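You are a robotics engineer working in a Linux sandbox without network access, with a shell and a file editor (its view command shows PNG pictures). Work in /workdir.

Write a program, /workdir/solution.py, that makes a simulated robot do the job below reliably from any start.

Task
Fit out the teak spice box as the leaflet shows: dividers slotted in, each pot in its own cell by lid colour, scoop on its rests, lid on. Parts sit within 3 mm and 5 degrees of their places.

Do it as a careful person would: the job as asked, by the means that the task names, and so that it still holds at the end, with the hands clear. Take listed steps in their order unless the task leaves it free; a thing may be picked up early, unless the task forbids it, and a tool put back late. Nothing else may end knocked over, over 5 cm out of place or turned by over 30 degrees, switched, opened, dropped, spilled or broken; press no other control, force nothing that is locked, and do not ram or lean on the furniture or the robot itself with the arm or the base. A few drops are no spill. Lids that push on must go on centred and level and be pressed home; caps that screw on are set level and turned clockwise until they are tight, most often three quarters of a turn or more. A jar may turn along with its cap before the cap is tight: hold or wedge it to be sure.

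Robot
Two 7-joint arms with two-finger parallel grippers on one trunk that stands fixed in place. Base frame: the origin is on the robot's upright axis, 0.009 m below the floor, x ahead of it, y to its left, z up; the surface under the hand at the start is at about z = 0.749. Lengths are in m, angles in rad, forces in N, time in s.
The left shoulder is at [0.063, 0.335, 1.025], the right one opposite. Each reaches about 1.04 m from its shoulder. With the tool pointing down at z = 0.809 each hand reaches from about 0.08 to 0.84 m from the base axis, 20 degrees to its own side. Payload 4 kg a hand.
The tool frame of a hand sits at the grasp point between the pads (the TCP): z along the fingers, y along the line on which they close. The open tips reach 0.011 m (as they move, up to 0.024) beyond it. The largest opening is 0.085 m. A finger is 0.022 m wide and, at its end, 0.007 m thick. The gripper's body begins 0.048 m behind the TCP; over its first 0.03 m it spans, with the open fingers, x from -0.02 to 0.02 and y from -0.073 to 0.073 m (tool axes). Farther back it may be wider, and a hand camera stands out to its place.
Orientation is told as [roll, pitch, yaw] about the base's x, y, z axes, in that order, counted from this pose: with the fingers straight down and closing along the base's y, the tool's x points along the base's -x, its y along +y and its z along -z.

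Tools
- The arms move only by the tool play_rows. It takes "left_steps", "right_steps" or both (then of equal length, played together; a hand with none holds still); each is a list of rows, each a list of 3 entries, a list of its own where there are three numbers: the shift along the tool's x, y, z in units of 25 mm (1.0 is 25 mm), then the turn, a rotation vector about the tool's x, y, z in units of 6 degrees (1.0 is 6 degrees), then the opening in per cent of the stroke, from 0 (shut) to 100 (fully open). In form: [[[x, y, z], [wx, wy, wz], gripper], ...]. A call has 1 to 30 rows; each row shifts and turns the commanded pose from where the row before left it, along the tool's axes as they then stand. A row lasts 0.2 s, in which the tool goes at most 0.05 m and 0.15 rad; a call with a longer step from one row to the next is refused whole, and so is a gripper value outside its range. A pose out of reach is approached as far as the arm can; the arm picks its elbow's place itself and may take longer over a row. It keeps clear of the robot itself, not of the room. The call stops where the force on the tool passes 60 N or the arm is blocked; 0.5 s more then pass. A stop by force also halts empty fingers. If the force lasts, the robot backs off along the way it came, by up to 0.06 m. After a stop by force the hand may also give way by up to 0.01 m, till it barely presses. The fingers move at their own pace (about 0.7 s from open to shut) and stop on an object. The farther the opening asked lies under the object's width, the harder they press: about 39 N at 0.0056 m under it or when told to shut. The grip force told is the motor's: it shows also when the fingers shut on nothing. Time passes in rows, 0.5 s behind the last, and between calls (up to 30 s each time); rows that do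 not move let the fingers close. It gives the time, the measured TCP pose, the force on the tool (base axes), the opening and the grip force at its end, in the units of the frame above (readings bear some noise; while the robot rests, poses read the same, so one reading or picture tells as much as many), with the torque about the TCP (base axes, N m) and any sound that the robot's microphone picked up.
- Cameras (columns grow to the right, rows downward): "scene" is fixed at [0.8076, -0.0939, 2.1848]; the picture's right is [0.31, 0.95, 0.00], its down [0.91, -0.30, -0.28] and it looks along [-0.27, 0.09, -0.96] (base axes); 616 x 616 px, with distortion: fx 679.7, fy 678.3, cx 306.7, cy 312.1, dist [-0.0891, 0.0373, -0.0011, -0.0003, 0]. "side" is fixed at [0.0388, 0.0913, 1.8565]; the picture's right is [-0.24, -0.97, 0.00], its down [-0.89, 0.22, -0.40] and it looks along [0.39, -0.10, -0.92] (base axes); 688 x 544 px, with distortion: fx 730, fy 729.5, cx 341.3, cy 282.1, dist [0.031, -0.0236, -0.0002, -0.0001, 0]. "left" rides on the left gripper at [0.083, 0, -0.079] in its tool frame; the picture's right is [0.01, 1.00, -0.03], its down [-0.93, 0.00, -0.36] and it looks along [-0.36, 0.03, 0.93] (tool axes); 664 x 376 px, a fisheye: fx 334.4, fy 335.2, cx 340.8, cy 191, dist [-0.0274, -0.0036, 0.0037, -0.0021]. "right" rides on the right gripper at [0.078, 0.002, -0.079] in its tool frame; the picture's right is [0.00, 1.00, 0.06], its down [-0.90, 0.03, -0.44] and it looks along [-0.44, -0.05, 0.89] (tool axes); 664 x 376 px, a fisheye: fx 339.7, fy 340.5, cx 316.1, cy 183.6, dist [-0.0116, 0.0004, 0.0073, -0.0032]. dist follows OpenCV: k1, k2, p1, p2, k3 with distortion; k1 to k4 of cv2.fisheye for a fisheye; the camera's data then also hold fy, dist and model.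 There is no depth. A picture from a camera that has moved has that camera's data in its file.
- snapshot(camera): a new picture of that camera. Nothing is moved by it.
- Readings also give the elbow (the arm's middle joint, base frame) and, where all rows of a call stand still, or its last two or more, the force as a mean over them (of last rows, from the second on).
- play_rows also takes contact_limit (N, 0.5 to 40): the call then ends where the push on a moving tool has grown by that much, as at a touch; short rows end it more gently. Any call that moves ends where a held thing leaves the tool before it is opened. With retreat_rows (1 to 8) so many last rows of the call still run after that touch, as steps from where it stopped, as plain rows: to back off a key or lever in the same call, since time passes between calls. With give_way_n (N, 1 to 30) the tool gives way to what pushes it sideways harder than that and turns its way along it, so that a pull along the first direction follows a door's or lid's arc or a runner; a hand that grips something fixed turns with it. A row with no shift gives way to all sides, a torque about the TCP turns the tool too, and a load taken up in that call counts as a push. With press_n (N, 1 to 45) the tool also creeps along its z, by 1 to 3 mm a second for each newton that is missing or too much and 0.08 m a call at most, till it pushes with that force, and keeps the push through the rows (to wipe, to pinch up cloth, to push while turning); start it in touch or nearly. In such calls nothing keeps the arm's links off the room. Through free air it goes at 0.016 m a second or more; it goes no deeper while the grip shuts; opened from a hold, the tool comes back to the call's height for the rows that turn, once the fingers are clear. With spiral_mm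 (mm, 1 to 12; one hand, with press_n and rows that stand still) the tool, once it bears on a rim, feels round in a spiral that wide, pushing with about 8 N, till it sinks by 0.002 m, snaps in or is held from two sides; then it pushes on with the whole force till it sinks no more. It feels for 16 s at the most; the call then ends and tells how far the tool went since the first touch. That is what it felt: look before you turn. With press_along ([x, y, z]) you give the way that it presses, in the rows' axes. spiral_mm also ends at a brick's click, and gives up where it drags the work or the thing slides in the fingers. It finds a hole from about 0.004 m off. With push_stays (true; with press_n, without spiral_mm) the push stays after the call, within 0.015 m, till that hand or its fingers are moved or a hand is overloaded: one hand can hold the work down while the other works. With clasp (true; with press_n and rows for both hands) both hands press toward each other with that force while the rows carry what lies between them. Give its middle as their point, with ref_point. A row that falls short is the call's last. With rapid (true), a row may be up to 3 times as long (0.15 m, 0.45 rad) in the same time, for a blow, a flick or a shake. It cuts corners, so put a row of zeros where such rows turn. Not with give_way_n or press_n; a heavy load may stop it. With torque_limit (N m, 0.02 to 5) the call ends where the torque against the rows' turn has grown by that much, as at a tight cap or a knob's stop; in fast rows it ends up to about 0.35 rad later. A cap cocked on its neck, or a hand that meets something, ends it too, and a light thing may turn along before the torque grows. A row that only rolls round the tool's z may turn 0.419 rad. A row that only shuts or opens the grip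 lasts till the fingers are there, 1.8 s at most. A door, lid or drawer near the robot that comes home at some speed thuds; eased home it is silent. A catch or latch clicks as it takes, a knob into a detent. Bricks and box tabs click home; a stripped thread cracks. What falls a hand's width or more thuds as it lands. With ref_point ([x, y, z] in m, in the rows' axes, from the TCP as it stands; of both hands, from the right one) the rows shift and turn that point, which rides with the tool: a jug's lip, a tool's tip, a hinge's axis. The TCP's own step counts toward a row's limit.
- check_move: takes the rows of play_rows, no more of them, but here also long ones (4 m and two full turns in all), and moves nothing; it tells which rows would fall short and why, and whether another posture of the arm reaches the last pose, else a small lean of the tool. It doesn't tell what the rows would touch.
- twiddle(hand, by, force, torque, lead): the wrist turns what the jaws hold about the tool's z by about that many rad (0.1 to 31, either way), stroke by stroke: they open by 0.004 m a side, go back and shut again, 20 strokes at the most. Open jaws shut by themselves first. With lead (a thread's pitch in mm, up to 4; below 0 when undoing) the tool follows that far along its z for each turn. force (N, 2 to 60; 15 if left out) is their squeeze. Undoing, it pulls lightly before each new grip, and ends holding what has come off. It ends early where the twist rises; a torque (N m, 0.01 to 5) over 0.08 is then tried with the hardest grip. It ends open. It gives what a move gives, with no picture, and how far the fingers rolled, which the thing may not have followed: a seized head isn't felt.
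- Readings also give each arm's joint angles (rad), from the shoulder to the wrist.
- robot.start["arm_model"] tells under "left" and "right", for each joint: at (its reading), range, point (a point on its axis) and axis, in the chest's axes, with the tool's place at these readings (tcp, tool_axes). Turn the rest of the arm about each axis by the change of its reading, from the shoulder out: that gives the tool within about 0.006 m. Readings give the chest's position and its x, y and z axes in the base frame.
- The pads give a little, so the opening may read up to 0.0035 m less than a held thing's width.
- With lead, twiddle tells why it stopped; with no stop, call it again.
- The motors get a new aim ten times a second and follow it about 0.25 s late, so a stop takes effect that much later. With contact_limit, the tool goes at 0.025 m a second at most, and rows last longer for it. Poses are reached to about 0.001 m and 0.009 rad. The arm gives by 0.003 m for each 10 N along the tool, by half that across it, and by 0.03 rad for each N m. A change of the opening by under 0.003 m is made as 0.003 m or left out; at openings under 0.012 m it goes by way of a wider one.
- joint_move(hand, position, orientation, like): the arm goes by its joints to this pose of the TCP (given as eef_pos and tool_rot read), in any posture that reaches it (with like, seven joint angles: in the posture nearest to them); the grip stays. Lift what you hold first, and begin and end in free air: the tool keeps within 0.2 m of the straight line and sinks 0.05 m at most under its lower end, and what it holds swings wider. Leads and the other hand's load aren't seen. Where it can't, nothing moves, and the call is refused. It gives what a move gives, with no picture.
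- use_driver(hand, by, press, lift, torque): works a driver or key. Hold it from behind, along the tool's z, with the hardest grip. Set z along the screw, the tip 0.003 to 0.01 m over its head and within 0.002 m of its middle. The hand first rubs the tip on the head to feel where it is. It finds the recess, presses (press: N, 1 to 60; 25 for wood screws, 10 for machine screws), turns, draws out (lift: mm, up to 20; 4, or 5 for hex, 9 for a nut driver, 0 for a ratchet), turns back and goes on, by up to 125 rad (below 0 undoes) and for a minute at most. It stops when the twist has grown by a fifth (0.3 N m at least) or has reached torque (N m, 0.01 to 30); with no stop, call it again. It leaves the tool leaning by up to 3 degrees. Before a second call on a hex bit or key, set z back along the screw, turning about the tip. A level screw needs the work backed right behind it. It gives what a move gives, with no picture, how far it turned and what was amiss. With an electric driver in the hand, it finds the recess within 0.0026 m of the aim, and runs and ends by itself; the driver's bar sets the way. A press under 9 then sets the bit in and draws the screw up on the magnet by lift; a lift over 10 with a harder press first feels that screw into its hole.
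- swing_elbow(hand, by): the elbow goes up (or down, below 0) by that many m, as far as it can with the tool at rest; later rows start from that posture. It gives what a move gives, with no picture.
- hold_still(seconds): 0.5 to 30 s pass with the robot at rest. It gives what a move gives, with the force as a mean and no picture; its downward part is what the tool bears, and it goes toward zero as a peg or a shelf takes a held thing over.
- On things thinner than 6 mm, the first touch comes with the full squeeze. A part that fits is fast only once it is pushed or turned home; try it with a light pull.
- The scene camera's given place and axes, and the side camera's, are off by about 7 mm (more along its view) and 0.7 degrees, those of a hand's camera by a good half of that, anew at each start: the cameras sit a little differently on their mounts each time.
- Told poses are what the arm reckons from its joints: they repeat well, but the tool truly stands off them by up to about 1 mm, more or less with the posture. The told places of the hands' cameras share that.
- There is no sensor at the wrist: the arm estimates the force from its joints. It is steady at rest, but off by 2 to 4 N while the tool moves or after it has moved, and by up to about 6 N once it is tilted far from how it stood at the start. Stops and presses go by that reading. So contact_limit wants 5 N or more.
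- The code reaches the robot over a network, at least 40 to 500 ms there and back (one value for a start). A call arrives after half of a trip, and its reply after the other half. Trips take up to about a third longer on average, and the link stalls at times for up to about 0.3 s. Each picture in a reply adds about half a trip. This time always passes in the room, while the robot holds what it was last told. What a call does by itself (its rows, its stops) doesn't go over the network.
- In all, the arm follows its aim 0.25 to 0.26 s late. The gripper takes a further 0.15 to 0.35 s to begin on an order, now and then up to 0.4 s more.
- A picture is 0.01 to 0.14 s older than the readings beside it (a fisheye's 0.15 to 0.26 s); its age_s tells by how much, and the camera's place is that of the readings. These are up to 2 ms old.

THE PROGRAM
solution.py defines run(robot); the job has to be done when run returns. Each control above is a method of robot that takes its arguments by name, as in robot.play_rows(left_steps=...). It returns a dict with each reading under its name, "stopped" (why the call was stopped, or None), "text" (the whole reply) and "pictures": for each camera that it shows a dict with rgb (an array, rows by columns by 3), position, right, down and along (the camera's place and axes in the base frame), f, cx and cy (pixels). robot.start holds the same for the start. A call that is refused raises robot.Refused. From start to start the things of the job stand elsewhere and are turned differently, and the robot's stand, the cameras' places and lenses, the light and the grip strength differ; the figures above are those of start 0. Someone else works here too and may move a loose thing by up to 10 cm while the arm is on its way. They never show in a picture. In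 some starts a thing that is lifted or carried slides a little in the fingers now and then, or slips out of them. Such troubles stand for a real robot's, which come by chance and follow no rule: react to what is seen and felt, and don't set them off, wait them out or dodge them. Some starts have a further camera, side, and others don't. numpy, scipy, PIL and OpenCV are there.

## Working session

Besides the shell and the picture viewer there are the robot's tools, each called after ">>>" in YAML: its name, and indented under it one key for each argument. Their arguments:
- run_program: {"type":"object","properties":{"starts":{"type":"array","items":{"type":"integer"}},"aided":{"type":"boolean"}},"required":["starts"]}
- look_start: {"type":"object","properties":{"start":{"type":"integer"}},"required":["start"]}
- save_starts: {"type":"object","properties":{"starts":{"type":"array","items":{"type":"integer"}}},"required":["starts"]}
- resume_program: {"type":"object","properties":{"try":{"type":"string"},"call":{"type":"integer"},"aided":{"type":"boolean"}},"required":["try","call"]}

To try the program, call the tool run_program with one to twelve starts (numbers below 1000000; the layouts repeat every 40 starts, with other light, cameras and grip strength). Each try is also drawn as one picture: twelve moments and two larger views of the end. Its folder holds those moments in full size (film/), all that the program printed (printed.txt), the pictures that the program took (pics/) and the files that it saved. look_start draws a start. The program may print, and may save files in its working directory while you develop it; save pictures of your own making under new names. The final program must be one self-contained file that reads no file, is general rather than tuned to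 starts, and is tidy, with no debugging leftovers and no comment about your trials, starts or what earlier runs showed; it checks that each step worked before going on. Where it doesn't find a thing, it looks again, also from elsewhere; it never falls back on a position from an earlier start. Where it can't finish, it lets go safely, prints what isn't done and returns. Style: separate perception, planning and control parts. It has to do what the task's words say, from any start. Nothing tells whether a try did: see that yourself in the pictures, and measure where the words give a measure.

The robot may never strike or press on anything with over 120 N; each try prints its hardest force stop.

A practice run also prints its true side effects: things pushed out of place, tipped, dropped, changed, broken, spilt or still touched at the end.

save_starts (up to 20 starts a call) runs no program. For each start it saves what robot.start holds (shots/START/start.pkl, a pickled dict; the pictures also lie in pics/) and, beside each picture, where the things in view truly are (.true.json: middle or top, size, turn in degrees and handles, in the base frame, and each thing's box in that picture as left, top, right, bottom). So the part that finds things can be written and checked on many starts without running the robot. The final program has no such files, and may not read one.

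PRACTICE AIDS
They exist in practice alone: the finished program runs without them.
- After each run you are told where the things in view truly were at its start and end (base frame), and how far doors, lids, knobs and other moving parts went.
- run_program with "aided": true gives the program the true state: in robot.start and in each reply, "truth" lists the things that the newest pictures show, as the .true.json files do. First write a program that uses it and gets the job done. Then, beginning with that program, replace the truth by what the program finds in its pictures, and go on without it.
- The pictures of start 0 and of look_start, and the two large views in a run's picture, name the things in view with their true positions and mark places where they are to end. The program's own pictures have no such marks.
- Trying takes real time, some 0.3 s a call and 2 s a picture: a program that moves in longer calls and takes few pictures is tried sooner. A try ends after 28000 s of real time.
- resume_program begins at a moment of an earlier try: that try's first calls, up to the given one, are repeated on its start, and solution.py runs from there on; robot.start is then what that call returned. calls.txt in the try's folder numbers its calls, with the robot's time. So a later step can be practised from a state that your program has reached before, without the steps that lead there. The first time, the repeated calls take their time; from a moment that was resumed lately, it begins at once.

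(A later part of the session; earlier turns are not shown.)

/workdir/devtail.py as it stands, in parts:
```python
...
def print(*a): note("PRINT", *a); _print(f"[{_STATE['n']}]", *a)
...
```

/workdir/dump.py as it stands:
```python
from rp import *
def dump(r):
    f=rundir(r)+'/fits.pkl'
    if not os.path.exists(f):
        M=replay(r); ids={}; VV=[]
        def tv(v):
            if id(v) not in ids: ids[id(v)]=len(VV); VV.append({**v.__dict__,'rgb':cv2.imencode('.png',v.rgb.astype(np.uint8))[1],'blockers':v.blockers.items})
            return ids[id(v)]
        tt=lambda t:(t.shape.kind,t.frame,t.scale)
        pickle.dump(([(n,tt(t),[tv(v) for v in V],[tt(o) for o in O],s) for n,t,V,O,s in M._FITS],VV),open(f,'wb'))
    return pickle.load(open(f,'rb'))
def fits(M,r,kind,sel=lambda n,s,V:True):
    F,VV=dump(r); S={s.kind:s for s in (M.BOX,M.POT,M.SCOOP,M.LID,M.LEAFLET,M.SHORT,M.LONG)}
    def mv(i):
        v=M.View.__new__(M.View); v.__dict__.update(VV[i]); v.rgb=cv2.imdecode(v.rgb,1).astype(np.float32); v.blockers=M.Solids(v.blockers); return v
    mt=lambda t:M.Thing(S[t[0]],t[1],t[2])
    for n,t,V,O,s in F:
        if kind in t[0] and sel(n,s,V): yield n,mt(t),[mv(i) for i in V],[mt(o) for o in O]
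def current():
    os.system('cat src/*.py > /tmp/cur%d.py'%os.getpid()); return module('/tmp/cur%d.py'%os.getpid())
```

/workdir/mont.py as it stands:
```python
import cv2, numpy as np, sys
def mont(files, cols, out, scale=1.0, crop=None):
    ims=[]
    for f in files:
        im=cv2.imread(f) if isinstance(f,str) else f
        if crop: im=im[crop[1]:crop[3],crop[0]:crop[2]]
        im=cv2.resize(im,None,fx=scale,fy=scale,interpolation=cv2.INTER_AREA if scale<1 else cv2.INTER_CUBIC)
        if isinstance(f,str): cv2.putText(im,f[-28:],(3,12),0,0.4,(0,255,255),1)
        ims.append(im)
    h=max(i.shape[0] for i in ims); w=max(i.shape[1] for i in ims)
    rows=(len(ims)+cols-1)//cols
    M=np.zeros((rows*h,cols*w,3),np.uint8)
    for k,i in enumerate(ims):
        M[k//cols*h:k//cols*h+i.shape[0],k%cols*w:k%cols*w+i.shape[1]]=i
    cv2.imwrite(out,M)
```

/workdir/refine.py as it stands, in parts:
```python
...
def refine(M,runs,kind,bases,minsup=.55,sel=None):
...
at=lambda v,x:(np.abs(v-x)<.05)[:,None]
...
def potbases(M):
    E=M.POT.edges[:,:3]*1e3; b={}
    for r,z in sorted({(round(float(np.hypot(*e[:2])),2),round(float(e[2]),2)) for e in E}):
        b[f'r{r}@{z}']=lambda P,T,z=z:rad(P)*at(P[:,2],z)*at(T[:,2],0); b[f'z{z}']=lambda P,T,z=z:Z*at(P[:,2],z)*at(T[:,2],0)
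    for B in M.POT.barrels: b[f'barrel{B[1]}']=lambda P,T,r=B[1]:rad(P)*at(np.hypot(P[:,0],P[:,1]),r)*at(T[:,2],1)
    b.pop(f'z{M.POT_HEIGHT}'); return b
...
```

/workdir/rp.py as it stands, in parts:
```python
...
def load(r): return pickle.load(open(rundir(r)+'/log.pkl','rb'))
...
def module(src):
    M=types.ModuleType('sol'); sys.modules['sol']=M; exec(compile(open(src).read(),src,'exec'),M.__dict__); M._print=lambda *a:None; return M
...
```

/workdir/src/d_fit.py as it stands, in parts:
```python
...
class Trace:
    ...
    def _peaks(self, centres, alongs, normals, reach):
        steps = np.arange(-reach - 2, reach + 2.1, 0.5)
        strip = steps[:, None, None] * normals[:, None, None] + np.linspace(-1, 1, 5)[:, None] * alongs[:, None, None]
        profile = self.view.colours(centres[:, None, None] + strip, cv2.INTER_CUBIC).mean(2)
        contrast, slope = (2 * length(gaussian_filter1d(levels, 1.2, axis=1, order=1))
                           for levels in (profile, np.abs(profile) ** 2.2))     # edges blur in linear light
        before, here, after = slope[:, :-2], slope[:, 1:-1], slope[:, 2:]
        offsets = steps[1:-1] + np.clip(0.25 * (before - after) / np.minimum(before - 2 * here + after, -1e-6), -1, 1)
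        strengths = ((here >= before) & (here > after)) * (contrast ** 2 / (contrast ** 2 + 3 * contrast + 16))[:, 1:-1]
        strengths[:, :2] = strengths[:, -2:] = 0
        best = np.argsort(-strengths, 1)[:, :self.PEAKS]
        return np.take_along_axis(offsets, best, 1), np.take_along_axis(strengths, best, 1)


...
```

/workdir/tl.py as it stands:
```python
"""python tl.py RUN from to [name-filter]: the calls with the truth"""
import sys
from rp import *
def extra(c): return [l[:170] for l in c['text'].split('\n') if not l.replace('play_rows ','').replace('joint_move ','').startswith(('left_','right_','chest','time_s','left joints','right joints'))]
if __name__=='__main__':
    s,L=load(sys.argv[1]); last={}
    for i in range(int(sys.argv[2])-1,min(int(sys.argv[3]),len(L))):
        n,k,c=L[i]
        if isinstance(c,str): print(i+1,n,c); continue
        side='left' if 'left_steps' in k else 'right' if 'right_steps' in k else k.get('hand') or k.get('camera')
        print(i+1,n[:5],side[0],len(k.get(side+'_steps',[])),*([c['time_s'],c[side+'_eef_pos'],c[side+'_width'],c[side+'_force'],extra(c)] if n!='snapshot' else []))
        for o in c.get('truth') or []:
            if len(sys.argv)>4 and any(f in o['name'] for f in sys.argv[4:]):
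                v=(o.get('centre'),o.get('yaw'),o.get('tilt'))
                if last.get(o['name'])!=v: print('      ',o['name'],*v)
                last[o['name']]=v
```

View /workdir/v/a.png

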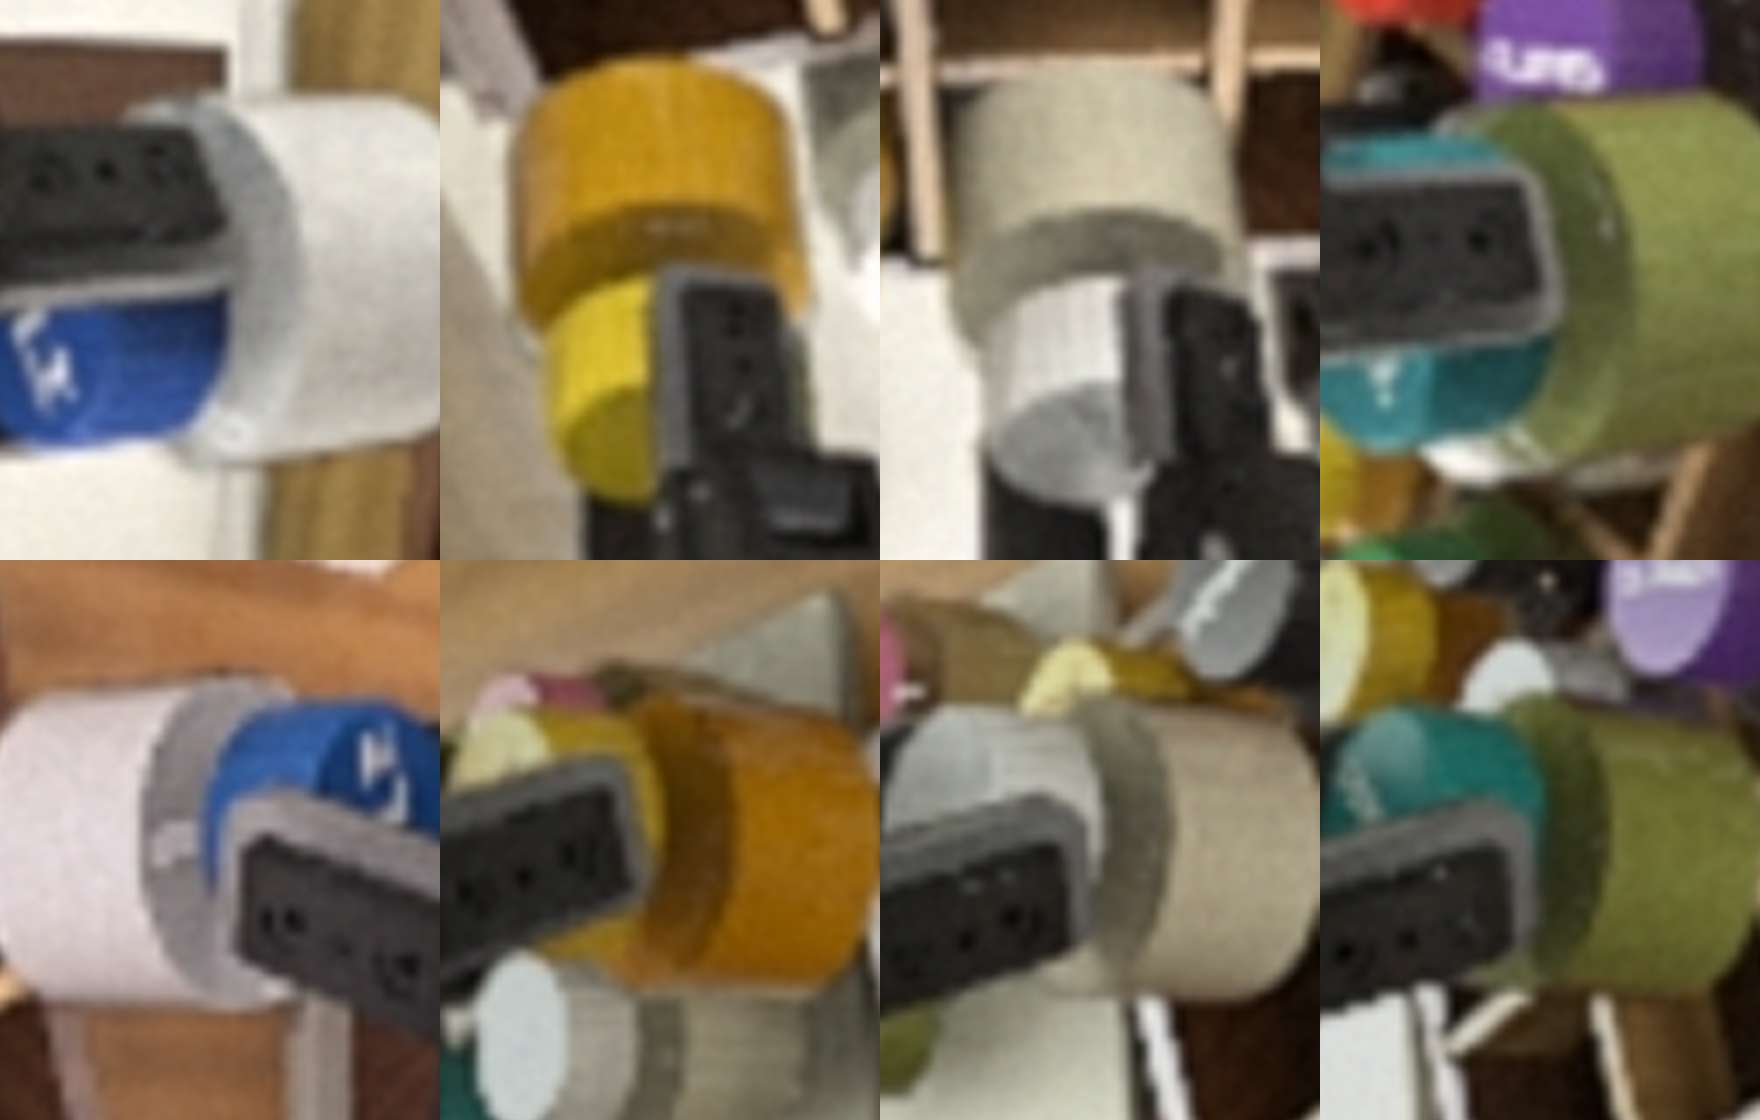

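```bash
cd /workdir && cat > t9.py <<'E'
from refine import *
M=current()
b=potbases(M)
for r in ('010/1','010/2','010/26','010/0'):
    print(r); refine(M,[r],'pot',b,sel=lambda n,s,V:len(V)==4 and s>.6 and n<60)
    refine(M,[r],'pot',b,sel=lambda n,s,V:len(V)==2 and s>.55)
E
time python t9.py; grep -h "track" runs/010_start{0,1,2,26}/notes.txt | grep " pot " | awk 'NF<20' | grep -E "sup [0-9.]+ [0-9./]+ [0-9./]+ moved" | cut -c1-120 | head -60
```

```text
010/1
pot 12 sup [0.67 0.69 0.72] r19.5@63.0 -0.06(0.72) r20.1@45.0 +0.05(0.80) z45.0 -0.26(0.80) r25.3@3.1 +0.02(0.71) z3.1 +0.50(0.71) r25.7@35.3 -0.02(0.70) z35.3 +0.99(0.70) barrel20.1 +0.10(0.82) barrel25.5 -0.18(0.76) bias +0.08(0.00)
pot 53 sup [0.58 0.6  0.65] r19.5@63.0 +0.06(0.68) r20.1@45.0 +0.14(0.71) z45.0 +0.09(0.71) r25.3@3.1 -0.28(0.67) z3.1 -0.21(0.67) r25.7@35.3 -0.14(0.64) z35.3 +0.00(0.64) barrel20.1 +0.17(0.78) barrel25.5 -0.12(0.73) bias +0.52(0.00)
010/2
pot 12 sup [0.69 0.71 0.76] r19.5@63.0 -0.00(0.80) r20.1@45.0 +0.07(0.79) z45.0 -0.21(0.79) r25.3@3.1 +0.10(0.70) z3.1 +0.41(0.70) r25.7@35.3 -0.16(0.75) z35.3 -0.06(0.75) barrel20.1 -0.18(0.79) barrel25.5 -0.20(0.78) bias +0.29(0.00)
pot 35 sup [0.56 0.61 0.68] r19.5@63.0 +0.05(0.79) r20.1@45.0 +0.30(0.63) z45.0 -0.10(0.63) r25.3@3.1 +0.09(0.63) z3.1 +0.14(0.63) r25.7@35.3 -0.18(0.60) z35.3 -0.20(0.60) barrel20.1 +0.38(0.69) barrel25.5 -0.05(0.68) bias +0.45(0.00)
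010/26
pot 12 sup [0.76 0.76 0.78] r19.5@63.0 -0.00(0.80) r20.1@45.0 +0.07(0.81) z45.0 -0.12(0.81) r25.3@3.1 +0.05(0.78) z3.1 +0.10(0.78) r25.7@35.3 +0.04(0.79) z35.3 +0.54(0.79) barrel20.1 -0.06(0.86) barrel25.5 -0.12(0.82) bias +0.16(0.00)
pot 32 sup [0.59 0.65 0.71] r19.5@63.0 +0.17(0.79) r20.1@45.0 +0.20(0.70) z45.0 -0.28(0.70) r25.3@3.1 -0.41(0.71) z3.1 -0.26(0.71) r25.7@35.3 -0.19(0.64) z35.3 +0.06(0.64) barrel20.1 +0.07(0.75) barrel25.5 -0.17(0.78) bias +0.56(0.00)
010/0
pot 12 sup [0.74 0.74 0.8 ] r19.5@63.0 -0.09(0.83) r20.1@45.0 -0.20(0.79) z45.0 -0.88(0.79) r25.3@3.1 +0.10(0.78) z3.1 +0.50(0.78) r25.7@35.3 +0.03(0.81) z35.3 +0.65(0.81) barrel20.1 -0.46(0.80) barrel25.5 -0.23(0.85) bias +0.10(0.00)
pot 34 sup [0.58 0.62 0.71] r19.5@63.0 -0.00(0.80) r20.1@45.0 +0.29(0.63) z45.0 -0.22(0.63) r25.3@3.1 +0.10(0.70) z3.1 +0.12(0.70) r25.7@35.3 -0.18(0.64) z35.3 -0.04(0.64) barrel20.1 +0.28(0.73) barrel25.5 -0.01(0.72) bias +0.49(0.00)
[220 564s] track blue True pot sup 0.62 0.57/73 0.65/78 moved [ 0.02 -0.08 -0.69 -0.4  -0.14 19.39]
[241 607s] track red True pot sup 0.64 0.60/67 0.65/77 moved [-0.11 -0.13 -0.64 -0.26 -0.06 19.27]
[262 651s] track black True pot sup 0.54 0.52/67 0.54/77 moved [ 0.11  0.21  0.33  0.27  0.05 34.62]
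[283 694s] track yellow True pot sup 0.74 0.71/67 0.73/76 moved [ 0.73 -0.08 -0.54  0.3  -0.34 19.93]
[304 738s] track orange True pot sup 0.64 0.67/74 0.58/75 moved [ 0.11 -0.12 -1.15  0.07 -0.03 34.38]
[325 781s] track purple True pot sup 0.63 0.62/67 0.61/78 moved [ 0.4   0.15 -0.26  0.1   0.06 19.71]
[346 824s] track white True pot sup 0.68 0.62/66 0.71/78 moved [-0.35  0.34 -0.46 -0.03  0.19 19.42]
[367 865s] track green True pot sup 0.65 0.65/66 0.64/76 moved [-0.35 -0.32  0.4   0.1   0.28 19.31]
[388 908s] track grey True pot sup 0.65 0.65/72 0.63/76 moved [ 0.41 -0.18 -0.78 -0.12 -0.47 33.64]
[409 950s] track teal True pot sup 0.66 0.62/65 0.67/77 moved [-0.06 -0.11 -0.79 -0.16 -0.04 19.82]
[430 994s] track pink True pot sup 0.67 0.63/66 0.67/78 moved [ 0.18  0.44 -0.32  0.02  0.   34.2 ]
[451 1038s] track brown True pot sup 0.61 0.63/66 0.57/75 moved [ 0.24 -0.16 -0.17  0.09  0.01 34.32]
[212 529s] track blue True pot sup 0.64 0.67/72 0.57/60 moved [-0.33  0.19 -4.19  0.02  0.06 16.19]
[243 605s] track red True pot sup 0.61 0.64/67 0.56/63 moved [-0.43  1.04 -5.7   0.14  0.24 45.71]
[390 913s] track black True pot sup 0.51 0.53/65 0.48/70 moved [ 1.1   0.08 -4.43  0.15  0.19 60.99]
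[434 1008s] track yellow True pot sup 0.68 0.69/66 0.65/80 moved [-0.62  0.23 -3.17  0.55  0.16 16.35]
[455 1055s] track orange True pot sup 0.69 0.68/71 0.67/60 moved [ 0.18 -0.03 -3.47  0.46 -0.05 30.89]
[476 1098s] track purple True pot sup 0.61 0.64/68 0.56/80 moved [-0.73  1.18 -2.86  0.5   0.11 16.09]
[497 1142s] track white True pot sup 0.70 0.70/66 0.67/79 moved [-0.14 -0.34 -2.82  0.28  0.09  1.41]
[518 1185s] track green True pot sup 0.65 0.64/67 0.63/79 moved [-0.45  0.92 -3.2   0.04  0.26 16.28]
[539 1232s] track grey True pot sup 0.65 0.61/71 0.67/71 moved [-0.58  0.55 -2.81  0.07  0.24 31.4 ]
[560 1276s] track teal True pot sup 0.70 0.68/67 0.69/80 moved [-0.63  0.03 -3.72  0.1  -0.31 15.92]
[581 1320s] track pink True pot sup 0.72 0.70/67 0.72/71 moved [-0.22  0.63 -3.8   0.15 -0.26 16.48]
[618 1406s] track brown True pot sup 0.57 0.61/66 0.51/77 moved [ 0.16 -1.05 -2.43  0.01 -0.02 15.7 ]
[218 603s] track blue True pot sup 0.66 0.66/72 0.64/76 moved [-0.64  0.02 -1.62  0.   -0.27 17.19]
[242 675s] track red True pot sup 0.67 0.72/64 0.61/77 moved [-0.96  0.34 -1.38  0.12  0.28 17.53]
[263 722s] track black True pot sup 0.60 0.65/65 0.53/73 moved [-0.45 -0.02 -0.21 -0.02  0.14 32.59]
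[284 765s] track yellow True pot sup 0.73 0.75/65 0.69/75 moved [-0.38  0.33 -0.83  0.05  0.08 17.87]
[305 812s] track orange True pot sup 0.68 0.74/74 0.60/77 moved [-0.02 -0.03 -0.82 -0.02 -0.12 32.82]
[326 859s] track purple True pot sup 0.64 0.70/68 0.57/77 moved [ 0.18 -0.26 -0.13 -0.07  0.04 33.29]
[348 909s] track white True pot sup 0.74 0.79/68 0.67/77 moved [-0.09  0.41 -1.15  0.14  0.26  3.09]
[370 960s] track green True pot sup 0.65 0.65/68 0.63/79 moved [-0.04  0.   -0.48 -0.05 -0.12 18.04]
[391 1005s] track grey True pot sup 0.68 0.71/74 0.62/75 moved [-0.81  0.94 -1.4   0.39  0.31 18.  ]
[416 1076s] track teal True pot sup 0.68 0.68/72 0.66/75 moved [-0.57  0.18 -1.34 -0.07  0.22 32.88]
[438 1124s] track pink True pot sup 0.73 0.74/69 0.69/73 moved [-0.26  0.5  -1.13 -0.06  0.1  18.05]
[459 1172s] track brown True pot sup 0.63 0.69/71 0.54/78 moved [-0.27 -0.06 -1.48 -0.24  0.03 32.2 ]
[201 463s] track blue True pot sup 0.70 0.72/82 0.65/73 moved [-0.41  0.1  -0.63 -0.    0.26 17.25]
[224 515s] track red True pot sup 0.67 0.69/66 0.61/63 moved [ 0.16  0.81 -1.67 -0.1   0.31 32.24]
[245 556s] track black True pot sup 0.63 0.61/66 0.62/66 moved [ 0.05 -0.31 -1.14 -0.08  0.31 17.61]
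[266 596s] track yellow True pot sup 0.74 0.73/66 0.72/81 moved [-0.12 -0.21 -0.25 -0.09  0.27 16.5 ]
[287 641s] track orange True pot sup 0.70 0.74/72 0.62/60 moved [ 0.32  0.28 -0.93  0.24  0.23 32.16]
[308 683s] track purple True pot sup 0.71 0.75/66 0.65/81 moved [-0.51  0.21 -0.33  0.19  0.45 31.59]
[329 722s] track white True pot sup 0.77 0.77/65 0.74/81 moved [-0.2  -0.15  0.07  0.04  0.05  1.91]
[353 764s] track green True pot sup 0.72 0.71/65 0.71/81 moved [-0.05 -0.03 -0.68  0.09  0.34  2.03]
[374 806s] track grey True pot sup 0.70 0.74/72 0.63/65 moved [ 0.03  0.4  -0.53 -0.15  0.21 17.41]
[395 847s] track teal True pot sup 0.74 0.75/66 0.71/81 moved [-0.22  0.17  0.14 -0.43  0.38 17.22]
real	0m13.075s
user	0m12.718s
sys	0m0.339s
```

```bash
cd /workdir && for r in 0 1 2 26; do grep calibrate runs/010_start$r/notes.txt | sed 's/box sup.*{/{/' ; done; python - <<'E'
from rp import *
for r in ('010/0','010/1','010/2','010/26'):
    s,L=load(r)
    for o in s['truth']:
        if 'box' in o['name'] or 'chilli' in o['name']: print(r,{k:v for k,v in o.items() if k!='box_px'})
E
python tl.py 010/1 229 243 chilli
```

```text
[28 81s] calibrate [530.78 -30.11 748.7 ] -4.46 0.9134 {'left': array([-0.29,  2.38,  1.96,  0.13,  0.1 , -0.32]), 'right': array([-1.9 ,  0.79,  3.99,  0.17, -0.15, -0.22])}
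[28 90s] calibrate [672.24 -76.22 750.24] -1.13 0.9964 {'left': array([ 1.05,  0.11, -6.01, -0.28, -0.09,  0.68]), 'right': array([ 0.82, -1.02,  0.76,  0.5 ,  0.23, -0.14])}
[28 82s] calibrate [455.1   -0.65 745.28] -2.82 1.0049 {'left': array([  1.31,  -2.88, -16.24,  -0.25,  -0.2 ,   0.24]), 'right': array([-2.28, -3.49,  3.05, -0.23,  0.17,  0.01])}
[28 79s] calibrate [717.52 -62.37 735.25] 13.12 0.8688 {'left': array([ 4.22,  3.71, -7.81,  0.58, -0.16, -0.49]), 'right': array([-1.36,  1.53, -2.24, -0.08,  0.17, -0.41])}
010/0 {'name': 'teak spice box', 'centre': [0.531, -0.031, 0.769], 'size': [0.256, 0.229, 0.041], 'yaw': -95.0, 'tilt': 0, 'foot_top_z': [0.749, 0.789]}
010/0 {'name': 'chilli pot', 'centre': [0.619, 0.188, 0.785], 'size': [0.048, 0.048, 0.057], 'yaw': -31.0, 'tilt': 0, 'foot_top_z': [0.756, 0.814]}
010/1 {'name': 'teak spice box', 'centre': [0.672, -0.076, 0.772], 'size': [0.279, 0.249, 0.045], 'yaw': -91.0, 'tilt': 0, 'foot_top_z': [0.75, 0.794]}
010/1 {'name': 'chilli pot', 'centre': [0.7, 0.373, 0.79], 'size': [0.052, 0.052, 0.063], 'yaw': -101.0, 'tilt': 0, 'foot_top_z': [0.758, 0.821]}
010/2 {'name': 'teak spice box', 'centre': [0.456, -0.001, 0.768], 'size': [0.282, 0.252, 0.045], 'yaw': -93.0, 'tilt': 0, 'foot_top_z': [0.746, 0.791]}
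010/2 {'name': 'chilli pot', 'centre': [0.511, 0.286, 0.786], 'size': [0.052, 0.052, 0.063], 'yaw': -109.0, 'tilt': 0, 'foot_top_z': [0.754, 0.817]}
010/26 {'name': 'teak spice box', 'centre': [0.718, -0.062, 0.755], 'size': [0.244, 0.218, 0.039], 'yaw': -77.0, 'tilt': 0, 'foot_top_z': [0.736, 0.775]}
010/26 {'name': 'chilli pot', 'centre': [0.685, 0.27, 0.771], 'size': [0.045, 0.045, 0.055], 'yaw': -55.0, 'tilt': 0, 'foot_top_z': [0.743, 0.798]}
229 play_ l 2 576.8 [0.6928, 0.3715, 0.8326] 0.04 [0.8, 2.1, -0.1] []
       chilli pot [0.7, 0.373, 0.79] -101.0 0
230 play_ l 8 579.2 [0.6924, 0.3708, 0.8446] 0.04 [1.2, 1.7, -2.9] []
       chilli pot [0.7, 0.372, 0.802] -101.0 0
231 play_ l 7 581.6 [0.6934, 0.3721, 0.9051] 0.04 [0.1, 1.3, -2.0] []
       chilli pot [0.701, 0.373, 0.862] -101.0 0
232 play_ l 22 586.9 [0.7408, -0.1041, 0.9059] 0.04 [1.0, 1.5, -1.8] []
       chilli pot [0.747, -0.109, 0.863] -147.0 1
233 play_ l 4 588.6 [0.7425, -0.1035, 0.9071] 0.04 [1.4, 0.3, -2.0] []
       chilli pot [0.748, -0.108, 0.864] -147.0 0
234 snaps r 0
235 snaps l 0
236 play_ l 3 591.2 [0.7447, -0.1036, 0.906] 0.04 [1.2, 0.3, -2.1] []
       chilli pot [0.75, -0.108, 0.863] -147.0 1
237 play_ l 12 594.5 [0.7447, -0.1025, 0.8688] 0.04 [0.3, 0.8, -1.5] []
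       chilli pot [0.75, -0.108, 0.826] -147.0 1
238 play_ l 19 599.1 [0.7437, -0.1031, 0.8357] 0.04 [0.8, 0.8, 0.9] []
       chilli pot [0.749, -0.108, 0.792] -147.0 1
239 play_ l 2 600.8 [0.7437, -0.1031, 0.8343] 0.052 [0.9, 0.6, -0.7] []
       chilli pot [0.749, -0.108, 0.792] -147.0 0
240 play_ l 7 603.0 [0.7445, -0.1019, 0.8648] 0.052 [0.1, 0.9, -1.5] []
241 play_ l 4 604.8 [0.7424, -0.1031, 0.9037] 0.052 [1.7, 0.2, -1.2] []
242 snaps r 0
243 snaps l 0
```

```bash
cd /workdir && cat > t9.py <<'E'
from refine import *
import re
for e in (sys.argv[1:]):
    src=''.join(open(f).read() for f in sorted(glob.glob('src/*.py'))).replace('** 2.2','** '+e); open(f'/tmp/e{e}.py','w').write(src); M=module(f'/tmp/e{e}.py')
    print('exp',e)
    for r in ('010/1','010/2','010/26','010/0'):
        refine(M,[r],'pot',potbases(M),sel=lambda n,s,V:s>.55 and len(V)>1)
        refine(M,[r],'box',{},sel=lambda n,s,V:s>.55 and len(V)>1 and n<200)
        refine(M,[r],'divider',{'x':lambda P,T:X*np.sign(P[:,:1])*at(T[:,0],0)},sel=lambda n,s,V:s>.7 and len(V)>1 and n<200)
E
python t9.py 1.0 > /tmp/o1 & python t9.py 1.6 2.2 > /tmp/o2; wait; cat /tmp/o1 /tmp/o2 | sed 's/([0-9.]*)//g' | cut -c1-200
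```

```text
exp 1.0
pot 121 sup [0.58 0.61 0.71] r19.5@63.0 +0.02 r20.1@45.0 +0.17 z45.0 +0.06 r25.3@3.1 +0.02 z3.1 +0.39 r25.7@35.3 -0.23 z35.3 +0.36 barrel20.1 +0.22 barrel25.5 -0.12 bias -0.17
exp 1.6
pot 121 sup [0.59 0.61 0.72] r19.5@63.0 +0.04 r20.1@45.0 +0.18 z45.0 +0.04 r25.3@3.1 +0.02 z3.1 +0.32 r25.7@35.3 -0.19 z35.3 +0.39 barrel20.1 +0.22 barrel25.5 -0.11 bias +0.22Traceback (most recent call last):
  File "/workdir/t9.py", line 8, in <module>
    refine(M,[r],'box',{},sel=lambda n,s,V:s>.55 and len(V)>1 and n<200)
    ~~~~~~^^^^^^^^^^^^^^^^^^^^^^^^^^^^^^^^^^^^^^^^^^^^^^^^^^^^^^^^^^^^^^
  File "/workdir/refine.py", line 13, in refine
    K.append(np.c_[np.array([(pull*f(P,T)).sum(1) for f in bases.values()]).T,(a-b)/(a+b)])
             ~~~~~^^^^^^^^^^^^^^^^^^^^^^^^^^^^^^^^^^^^^^^^^^^^^^^^^^^^^^^^^^^^^^^^^^^^^^^^
    res = self.concatenate(tuple(objs), axis=axis)
ValueError: all the input array dimensions except for the concatenation axis must match exactly, but along dimension 0, the array at index 0 has size 0 and the array at index 1 has size 178
Traceback (most recent call last):
  File "/workdir/t9.py", line 8, in <module>
    refine(M,[r],'box',{},sel=lambda n,s,V:s>.55 and len(V)>1 and n<200)
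    ~~~~~~^^^^^^^^^^^^^^^^^^^^^^^^^^^^^^^^^^^^^^^^^^^^^^^^^^^^^^^^^^^^^^
  File "/workdir/refine.py", line 13, in refine
    K.append(np.c_[np.array([(pull*f(P,T)).sum(1) for f in bases.values()]).T,(a-b)/(a+b)])
             ~~~~~^^^^^^^^^^^^^^^^^^^^^^^^^^^^^^^^^^^^^^^^^^^^^^^^^^^^^^^^^^^^^^^^^^^^^^^^
ValueError: all the input array dimensions except for the concatenation axis must match exactly, but along dimension 0, the array at index 0 has size 0 and the array at index 1 has size 178
```

```bash
cd /workdir && sed -i "s/'box',{},/'box',{'s':lambda P,T:P\/140},/" t9.py
python t9.py 1.0 1.3 > /tmp/o1 & python t9.py 1.6 2.2 > /tmp/o2; wait; cat /tmp/o1 /tmp/o2 | sed 's/([0-9.]*)//g;s/r19.5.*barrel25.5 [-+.0-9]*//' | cut -c1-200 | paste - - - - - - - - - - - - - | tr '\t' '\n' | awk '/^exp/{print;next}{printf "%s | ",$0; if(++k%3==0)print ""}'
```

```text
exp 1.0
pot 121 sup [0.58 0.61 0.71]  bias -0.17 | box 14 sup [0.59 0.62 0.68] s +0.08 bias -0.48 | divider 21 sup [0.67 0.71 0.79] x +0.10 bias -0.38 | 
pot 47 sup [0.54 0.63 0.71]  bias -0.29 | box 14 sup [0.65 0.67 0.72] s +0.02 bias -0.38 | divider 21 sup [0.68 0.74 0.8 ] x +0.09 bias -0.26 | 
pot 72 sup [0.57 0.66 0.77]  bias -0.13 | box 17 sup [0.65 0.65 0.68] s +0.03 bias -0.27 | divider 23 sup [0.77 0.79 0.82] x +0.10 bias -0.22 | 
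pot 46 sup [0.59 0.64 0.74]  bias -0.20 | box 14 sup [0.73 0.74 0.77] s +0.04 bias -0.24 | divider 24 sup [0.75 0.78 0.84] x +0.08 bias -0.13 | 
exp 1.3
pot 121 sup [0.58 0.61 0.72]  bias +0.04 | box 14 sup [0.6  0.63 0.69] s +0.03 bias -0.27 | divider 21 sup [0.69 0.74 0.8 ] x +0.10 bias -0.20 | 
pot 47 sup [0.55 0.63 0.71]  bias -0.07 | box 14 sup [0.66 0.68 0.73] s +0.00 bias -0.18 | divider 21 sup [0.73 0.74 0.82] x +0.08 bias -0.10 | 
pot 72 sup [0.57 0.66 0.76]  bias +0.06 | box 17 sup [0.65 0.66 0.69] s -0.00 bias -0.09 | divider 23 sup [0.79 0.8  0.84] x +0.08 bias -0.08 | 
pot 46 sup [0.6  0.63 0.74]  bias +0.00 | box 14 sup [0.74 0.74 0.77] s +0.01 bias -0.07 | divider 24 sup [0.78 0.79 0.85] x +0.08 bias +0.04 | 
exp 1.6
pot 121 sup [0.59 0.61 0.72]  bias +0.22 | box 14 sup [0.6  0.63 0.69] s -0.01 bias -0.09 | divider 21 sup [0.7  0.74 0.81] x +0.09 bias -0.06 | 
pot 47 sup [0.55 0.63 0.72]  bias +0.11 | box 14 sup [0.66 0.67 0.73] s -0.02 bias -0.02 | divider 21 sup [0.73 0.76 0.82] x +0.09 bias +0.05 | 
pot 72 sup [0.57 0.66 0.76]  bias +0.22 | box 17 sup [0.65 0.65 0.69] s -0.02 bias +0.05 | divider 23 sup [0.79 0.8  0.84] x +0.08 bias +0.05 | 
pot 46 sup [0.61 0.63 0.74]  bias +0.17 | box 14 sup [0.74 0.74 0.77] s -0.02 bias +0.08 | divider 24 sup [0.78 0.8  0.85] x +0.07 bias +0.15 | 
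exp 2.2
pot 121 sup [0.58 0.61 0.7 ]  bias +0.51 | box 14 sup [0.59 0.63 0.67] s -0.05 bias +0.19 | divider 21 sup [0.74 0.76 0.83] x +0.11 bias +0.27 | 
pot 47 sup [0.56 0.61 0.7 ]  bias +0.43 | box 14 sup [0.66 0.67 0.72] s -0.06 bias +0.26 | divider 21 sup [0.73 0.76 0.82] x +0.08 bias +0.31 | 
pot 72 sup [0.56 0.65 0.75]  bias +0.44 | box 17 sup [0.63 0.64 0.68] s -0.07 bias +0.29 | divider 23 sup [0.78 0.8  0.84] x +0.06 bias +0.24 | 
pot 46 sup [0.58 0.62 0.72]  bias +0.46 | box 14 sup [0.72 0.73 0.76] s -0.06 bias +0.31 | divider 24 sup [0.8  0.81 0.85] x +0.06 bias +0.36 | 
```

```bash
cd /workdir && sed -i 's/np.abs(profile) \*\* 2.2))     # edges blur in linear light/np.abs(profile) ** 1.5))     # edges blur partly in linear light/' src/d_fit.py && cat > t9.py <<'E'
from refine import *
M=current(); b=potbases(M); b.pop('z45.0'); b['z63']=lambda P,T:Z*at(P[:,2],63)*at(T[:,2],0)
refine(M,['010/1','010/2','010/26','010/0'],'pot',b,sel=lambda n,s,V:s>.55 and len(V)>1)
E
python t9.py | sed 's/([0-9.]*)//g'; grep -hE "TEXT|SHORT|REFUSED|=====" runs/010_start2/notes.txt | cut -c1-210 | grep -B1 -E "TEXT|SHORT|REFUSED" | grep -v '^--'; python - <<'E'
from rp import *
for r in ('010/0','010/1','010/2','010/26'):
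    s,L=load(r); t=0; out=[]
    for i,(n,k,c) in enumerate(L):
        if isinstance(c,str): continue
        if n=='joint_move': out.append(f"{i+1}{k['hand'][0]}:{c['time_s']-t:.0f}")
        t=c.get('time_s',t)
    print(r,*out)
E
```

```text
pot 286 sup [0.55 0.62 0.73] r19.5@63.0 +0.02 r20.1@45.0 +0.17 r25.3@3.1 +0.03 z3.1 +0.35 r25.7@35.3 -0.20 z35.3 +0.27 barrel20.1 +0.23 barrel25.5 -0.09 z63 +0.14 bias +0.14
[116 307s] ===== back long divider
[128 364s] TEXT right hand out of reach, approached as far as the arm can: row 7 (row 7: joint 6, 7 at its end (1 is at the shoulder); short by 0.028 m and 0.07 rad)
[128 364s]   SHORT right [-195.25  154.7  -179.53   30.05   -1.8   -22.03] [ 0.61 -0.28  1.2 ] [-0.04  1.03 -2.02  2.33  1.57  2.05  3.06]
[135 394s] TEXT right hand out of reach, approached as far as the arm can: row 13 (row 13: the arm would meet the other arm; short by 0.012 m and 0.017 rad)
[135 394s]   SHORT right [113.57 -92.66 104.28 -17.27   3.88  13.45] [ 0.41 -0.12  1.01] [ 0.24 -0.07 -0.18  2.    0.55  0.52 -1.46]
[149 426s] ===== front long divider
[159 463s] TEXT right hand out of reach, approached as far as the arm can: row 8 (row 8: joint 6, 7 at its end (1 is at the shoulder); short by 0.004 m and 0.0 rad)
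[159 463s]   SHORT right [-74.4   50.83 -59.5   10.07  -2.28  -7.75] [ 0.47 -0.19  1.1 ] [-0.04  0.96 -2.1   2.33  1.43  2.05  3.06]
[164 492s] TEXT right hand out of reach, approached as far as the arm can: row 13 (row 13: the arm would meet the other arm; short by 0.032 m and 0.07 rad)
[174 509s] TEXT left hand out of reach, approached as far as the arm can: row 2 (row 2: the arm would meet the other arm; short by 0.016 m and 0.0 rad)
[174 509s]   SHORT left [ -0.46  -0.19 -25.6   -0.12  -0.04  -0.03] [ 0.44 -0.03  0.87] [1.11 1.02 0.41 1.04 0.02 1.5  0.79]
[176 509s] ===== blue pot
[177 512s] TEXT left hand out of reach, approached as far as the arm can: row 1 (row 1: the arm would meet the other arm; short by 0.008 m and 0.035 rad)
[178 513s] TEXT right hand out of reach, approached as far as the arm can: row 1 (row 1: the arm would meet the other arm; short by 0.005 m and 0.017 rad)
[178 513s]   SHORT right [106.61 -77.23  98.5  -20.62   9.15  28.28] [ 0.38 -0.13  1.02] [-1.89  0.15 -2.42  2.03  0.76  0.63 -1.66]
[179 513s] REFUSED joint_move it found no way there; nothing moved
[180 515s] TEXT right hand out of reach, approached as far as the arm can: row 1 (row 1: the arm would meet the other arm; short by 0.005 m and 0.017 rad)
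[180 515s]   SHORT right [117.27 -84.95 108.35 -22.34  10.9   30.99] [ 0.37 -0.12  1.01] [-1.89  0.15 -2.42  2.03  0.76  0.63 -1.66]
[181 516s] TEXT right hand out of reach, approached as far as the arm can: row 1 (row 1: the arm would meet the other arm; short by 0.005 m and 0.017 rad)
[181 516s]   SHORT right [106.61 -77.23  98.5  -20.62   9.15  28.28] [ 0.38 -0.13  1.02] [-1.89  0.15 -2.42  2.03  0.76  0.63 -1.66]
[182 516s] REFUSED joint_move it found no way there; nothing moved
[183 517s] TEXT right hand out of reach, approached as far as the arm can: row 1 (row 1: the arm would meet the other arm; short by 0.005 m and 0.017 rad)
[183 517s]   SHORT right [117.27 -84.95 108.35 -22.34  10.9   30.99] [ 0.37 -0.12  1.01] [-1.89  0.15 -2.42  2.03  0.76  0.63 -1.66]
[184 518s] TEXT right hand out of reach, approached as far as the arm can: row 1 (row 1: the arm would meet the other arm; short by 0.005 m and 0.017 rad)
[184 518s]   SHORT right [106.61 -77.23  98.5  -20.62   9.15  28.28] [ 0.38 -0.13  1.02] [-1.89  0.15 -2.42  2.03  0.76  0.63 -1.66]
[185 518s] REFUSED joint_move it found no way there; nothing moved
[186 520s] TEXT right hand out of reach, approached as far as the arm can: row 1 (row 1: the arm would meet the other arm; short by 0.005 m and 0.017 rad)
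[186 520s]   SHORT right [117.27 -84.95 108.35 -22.34  10.9   30.99] [ 0.37 -0.12  1.01] [-1.89  0.15 -2.42  2.03  0.76  0.63 -1.66]
[187 521s] TEXT right hand out of reach, approached as far as the arm can: row 1 (row 1: the arm would meet the other arm; short by 0.005 m and 0.017 rad)
[187 521s]   SHORT right [106.61 -77.23  98.5  -20.62   9.15  28.28] [ 0.38 -0.13  1.02] [-1.89  0.15 -2.42  2.03  0.76  0.63 -1.66]
[188 521s] REFUSED joint_move it found no way there; nothing moved
[189 522s] TEXT right hand out of reach, approached as far as the arm can: row 1 (row 1: the arm would meet the other arm; short by 0.005 m and 0.017 rad)
[189 522s]   SHORT right [117.27 -84.95 108.35 -22.34  10.9   30.99] [ 0.37 -0.12  1.01] [-1.89  0.15 -2.42  2.03  0.76  0.63 -1.66]
[190 524s] TEXT right hand out of reach, approached as far as the arm can: row 1 (row 1: the arm would meet the other arm; short by 0.005 m and 0.017 rad)
[190 524s]   SHORT right [106.61 -77.23  98.5  -20.62   9.15  28.28] [ 0.38 -0.13  1.02] [-1.89  0.15 -2.42  2.03  0.76  0.63 -1.66]
[191 524s] REFUSED joint_move it found no way there; nothing moved
[192 525s] TEXT right hand out of reach, approached as far as the arm can: row 1 (row 1: the arm would meet the other arm; short by 0.005 m and 0.017 rad)
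[192 525s]   SHORT right [117.27 -84.95 108.35 -22.34  10.9   30.99] [ 0.37 -0.12  1.01] [-1.89  0.15 -2.42  2.03  0.76  0.63 -1.66]
[193 526s] TEXT right hand out of reach, approached as far as the arm can: row 1 (row 1: the arm would meet the other arm; short by 0.005 m and 0.017 rad)
[416 1076s] ===== pink pot
[417 1078s] TEXT right hand out of reach, approached as far as the arm can: row 2 (row 2: the arm would meet the robot's body; short by 0.01 m and 0.0 rad)
[428 1107s] TEXT right hand out of reach, approached as far as the arm can: row 1 (row 1: the arm would meet the robot's body; short by 0.01 m and 0.0 rad)
[459 1172s] ===== scoop
[460 1174s] TEXT right hand out of reach, approached as far as the arm can: row 3 (row 3: the arm would meet the robot's body; short by 0.013 m and 0.07 rad)
[469 1201s] TEXT right hand out of reach, approached as far as the arm can: row 6 (row 6: joint 1, 7 at its end (1 is at the shoulder); short by 0.005 m and 0.017 rad)
[469 1201s]   SHORT right [-111.24   85.37  -76.41   14.24   -1.8    -8.72] [ 0.47 -0.17  1.13] [ 3.06 -0.74  1.07  2.35  1.38  1.78  3.05]
[481 1246s] TEXT right hand out of reach, approached as far as the arm can: row 2 (row 2: joint 6 at its end (1 is at the shoulder); short by 0.008 m and 0.052 rad)
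[482 1248s] TEXT right hand out of reach, approached as far as the arm can: row 1 (row 1: joint 6 at its end (1 is at the shoulder); short by 0.014 m and 0.105 rad)
010/0 1r:12 3l:5 119r:13 130r:10 133l:4 137r:12 153l:2 163r:11 168r:2 169r:2 170r:2 173r:1 189r:1 190r:1 191r:1 192r:1 193r:1 205r:1 206r:1 207r:1 208r:1 209r:1 453r:15 466r:16 472l:5 474l:3 479r:5 481r:16 484l:3 497r:15 503l:5 505l:2
010/1 1r:12 3l:13 41l:3 49l:3 124l:1 129r:3 139l:1 140l:1 141l:1 142l:1 143l:1 158l:1 159l:1 160l:1 166l:3 188r:18 317r:2 318r:1 319r:1 320r:1 331r:2 333r:1 392r:1 393r:1 394r:1 395r:1 396r:1 408r:2 410r:1 583r:1
010/2 1r:12 3l:4 118r:12 129r:11 132l:3 136r:13 160r:14 205r:4 207r:16 221r:14 395r:3 470r:15 475r:8 477r:1 478r:1 479r:2 480r:2 497l:18 499r:3 500r:2 501r:2 502r:1 527l:19
010/26 1r:12 3l:5 41l:3 49l:3 134l:4 153l:3 161l:3 203r:4
```

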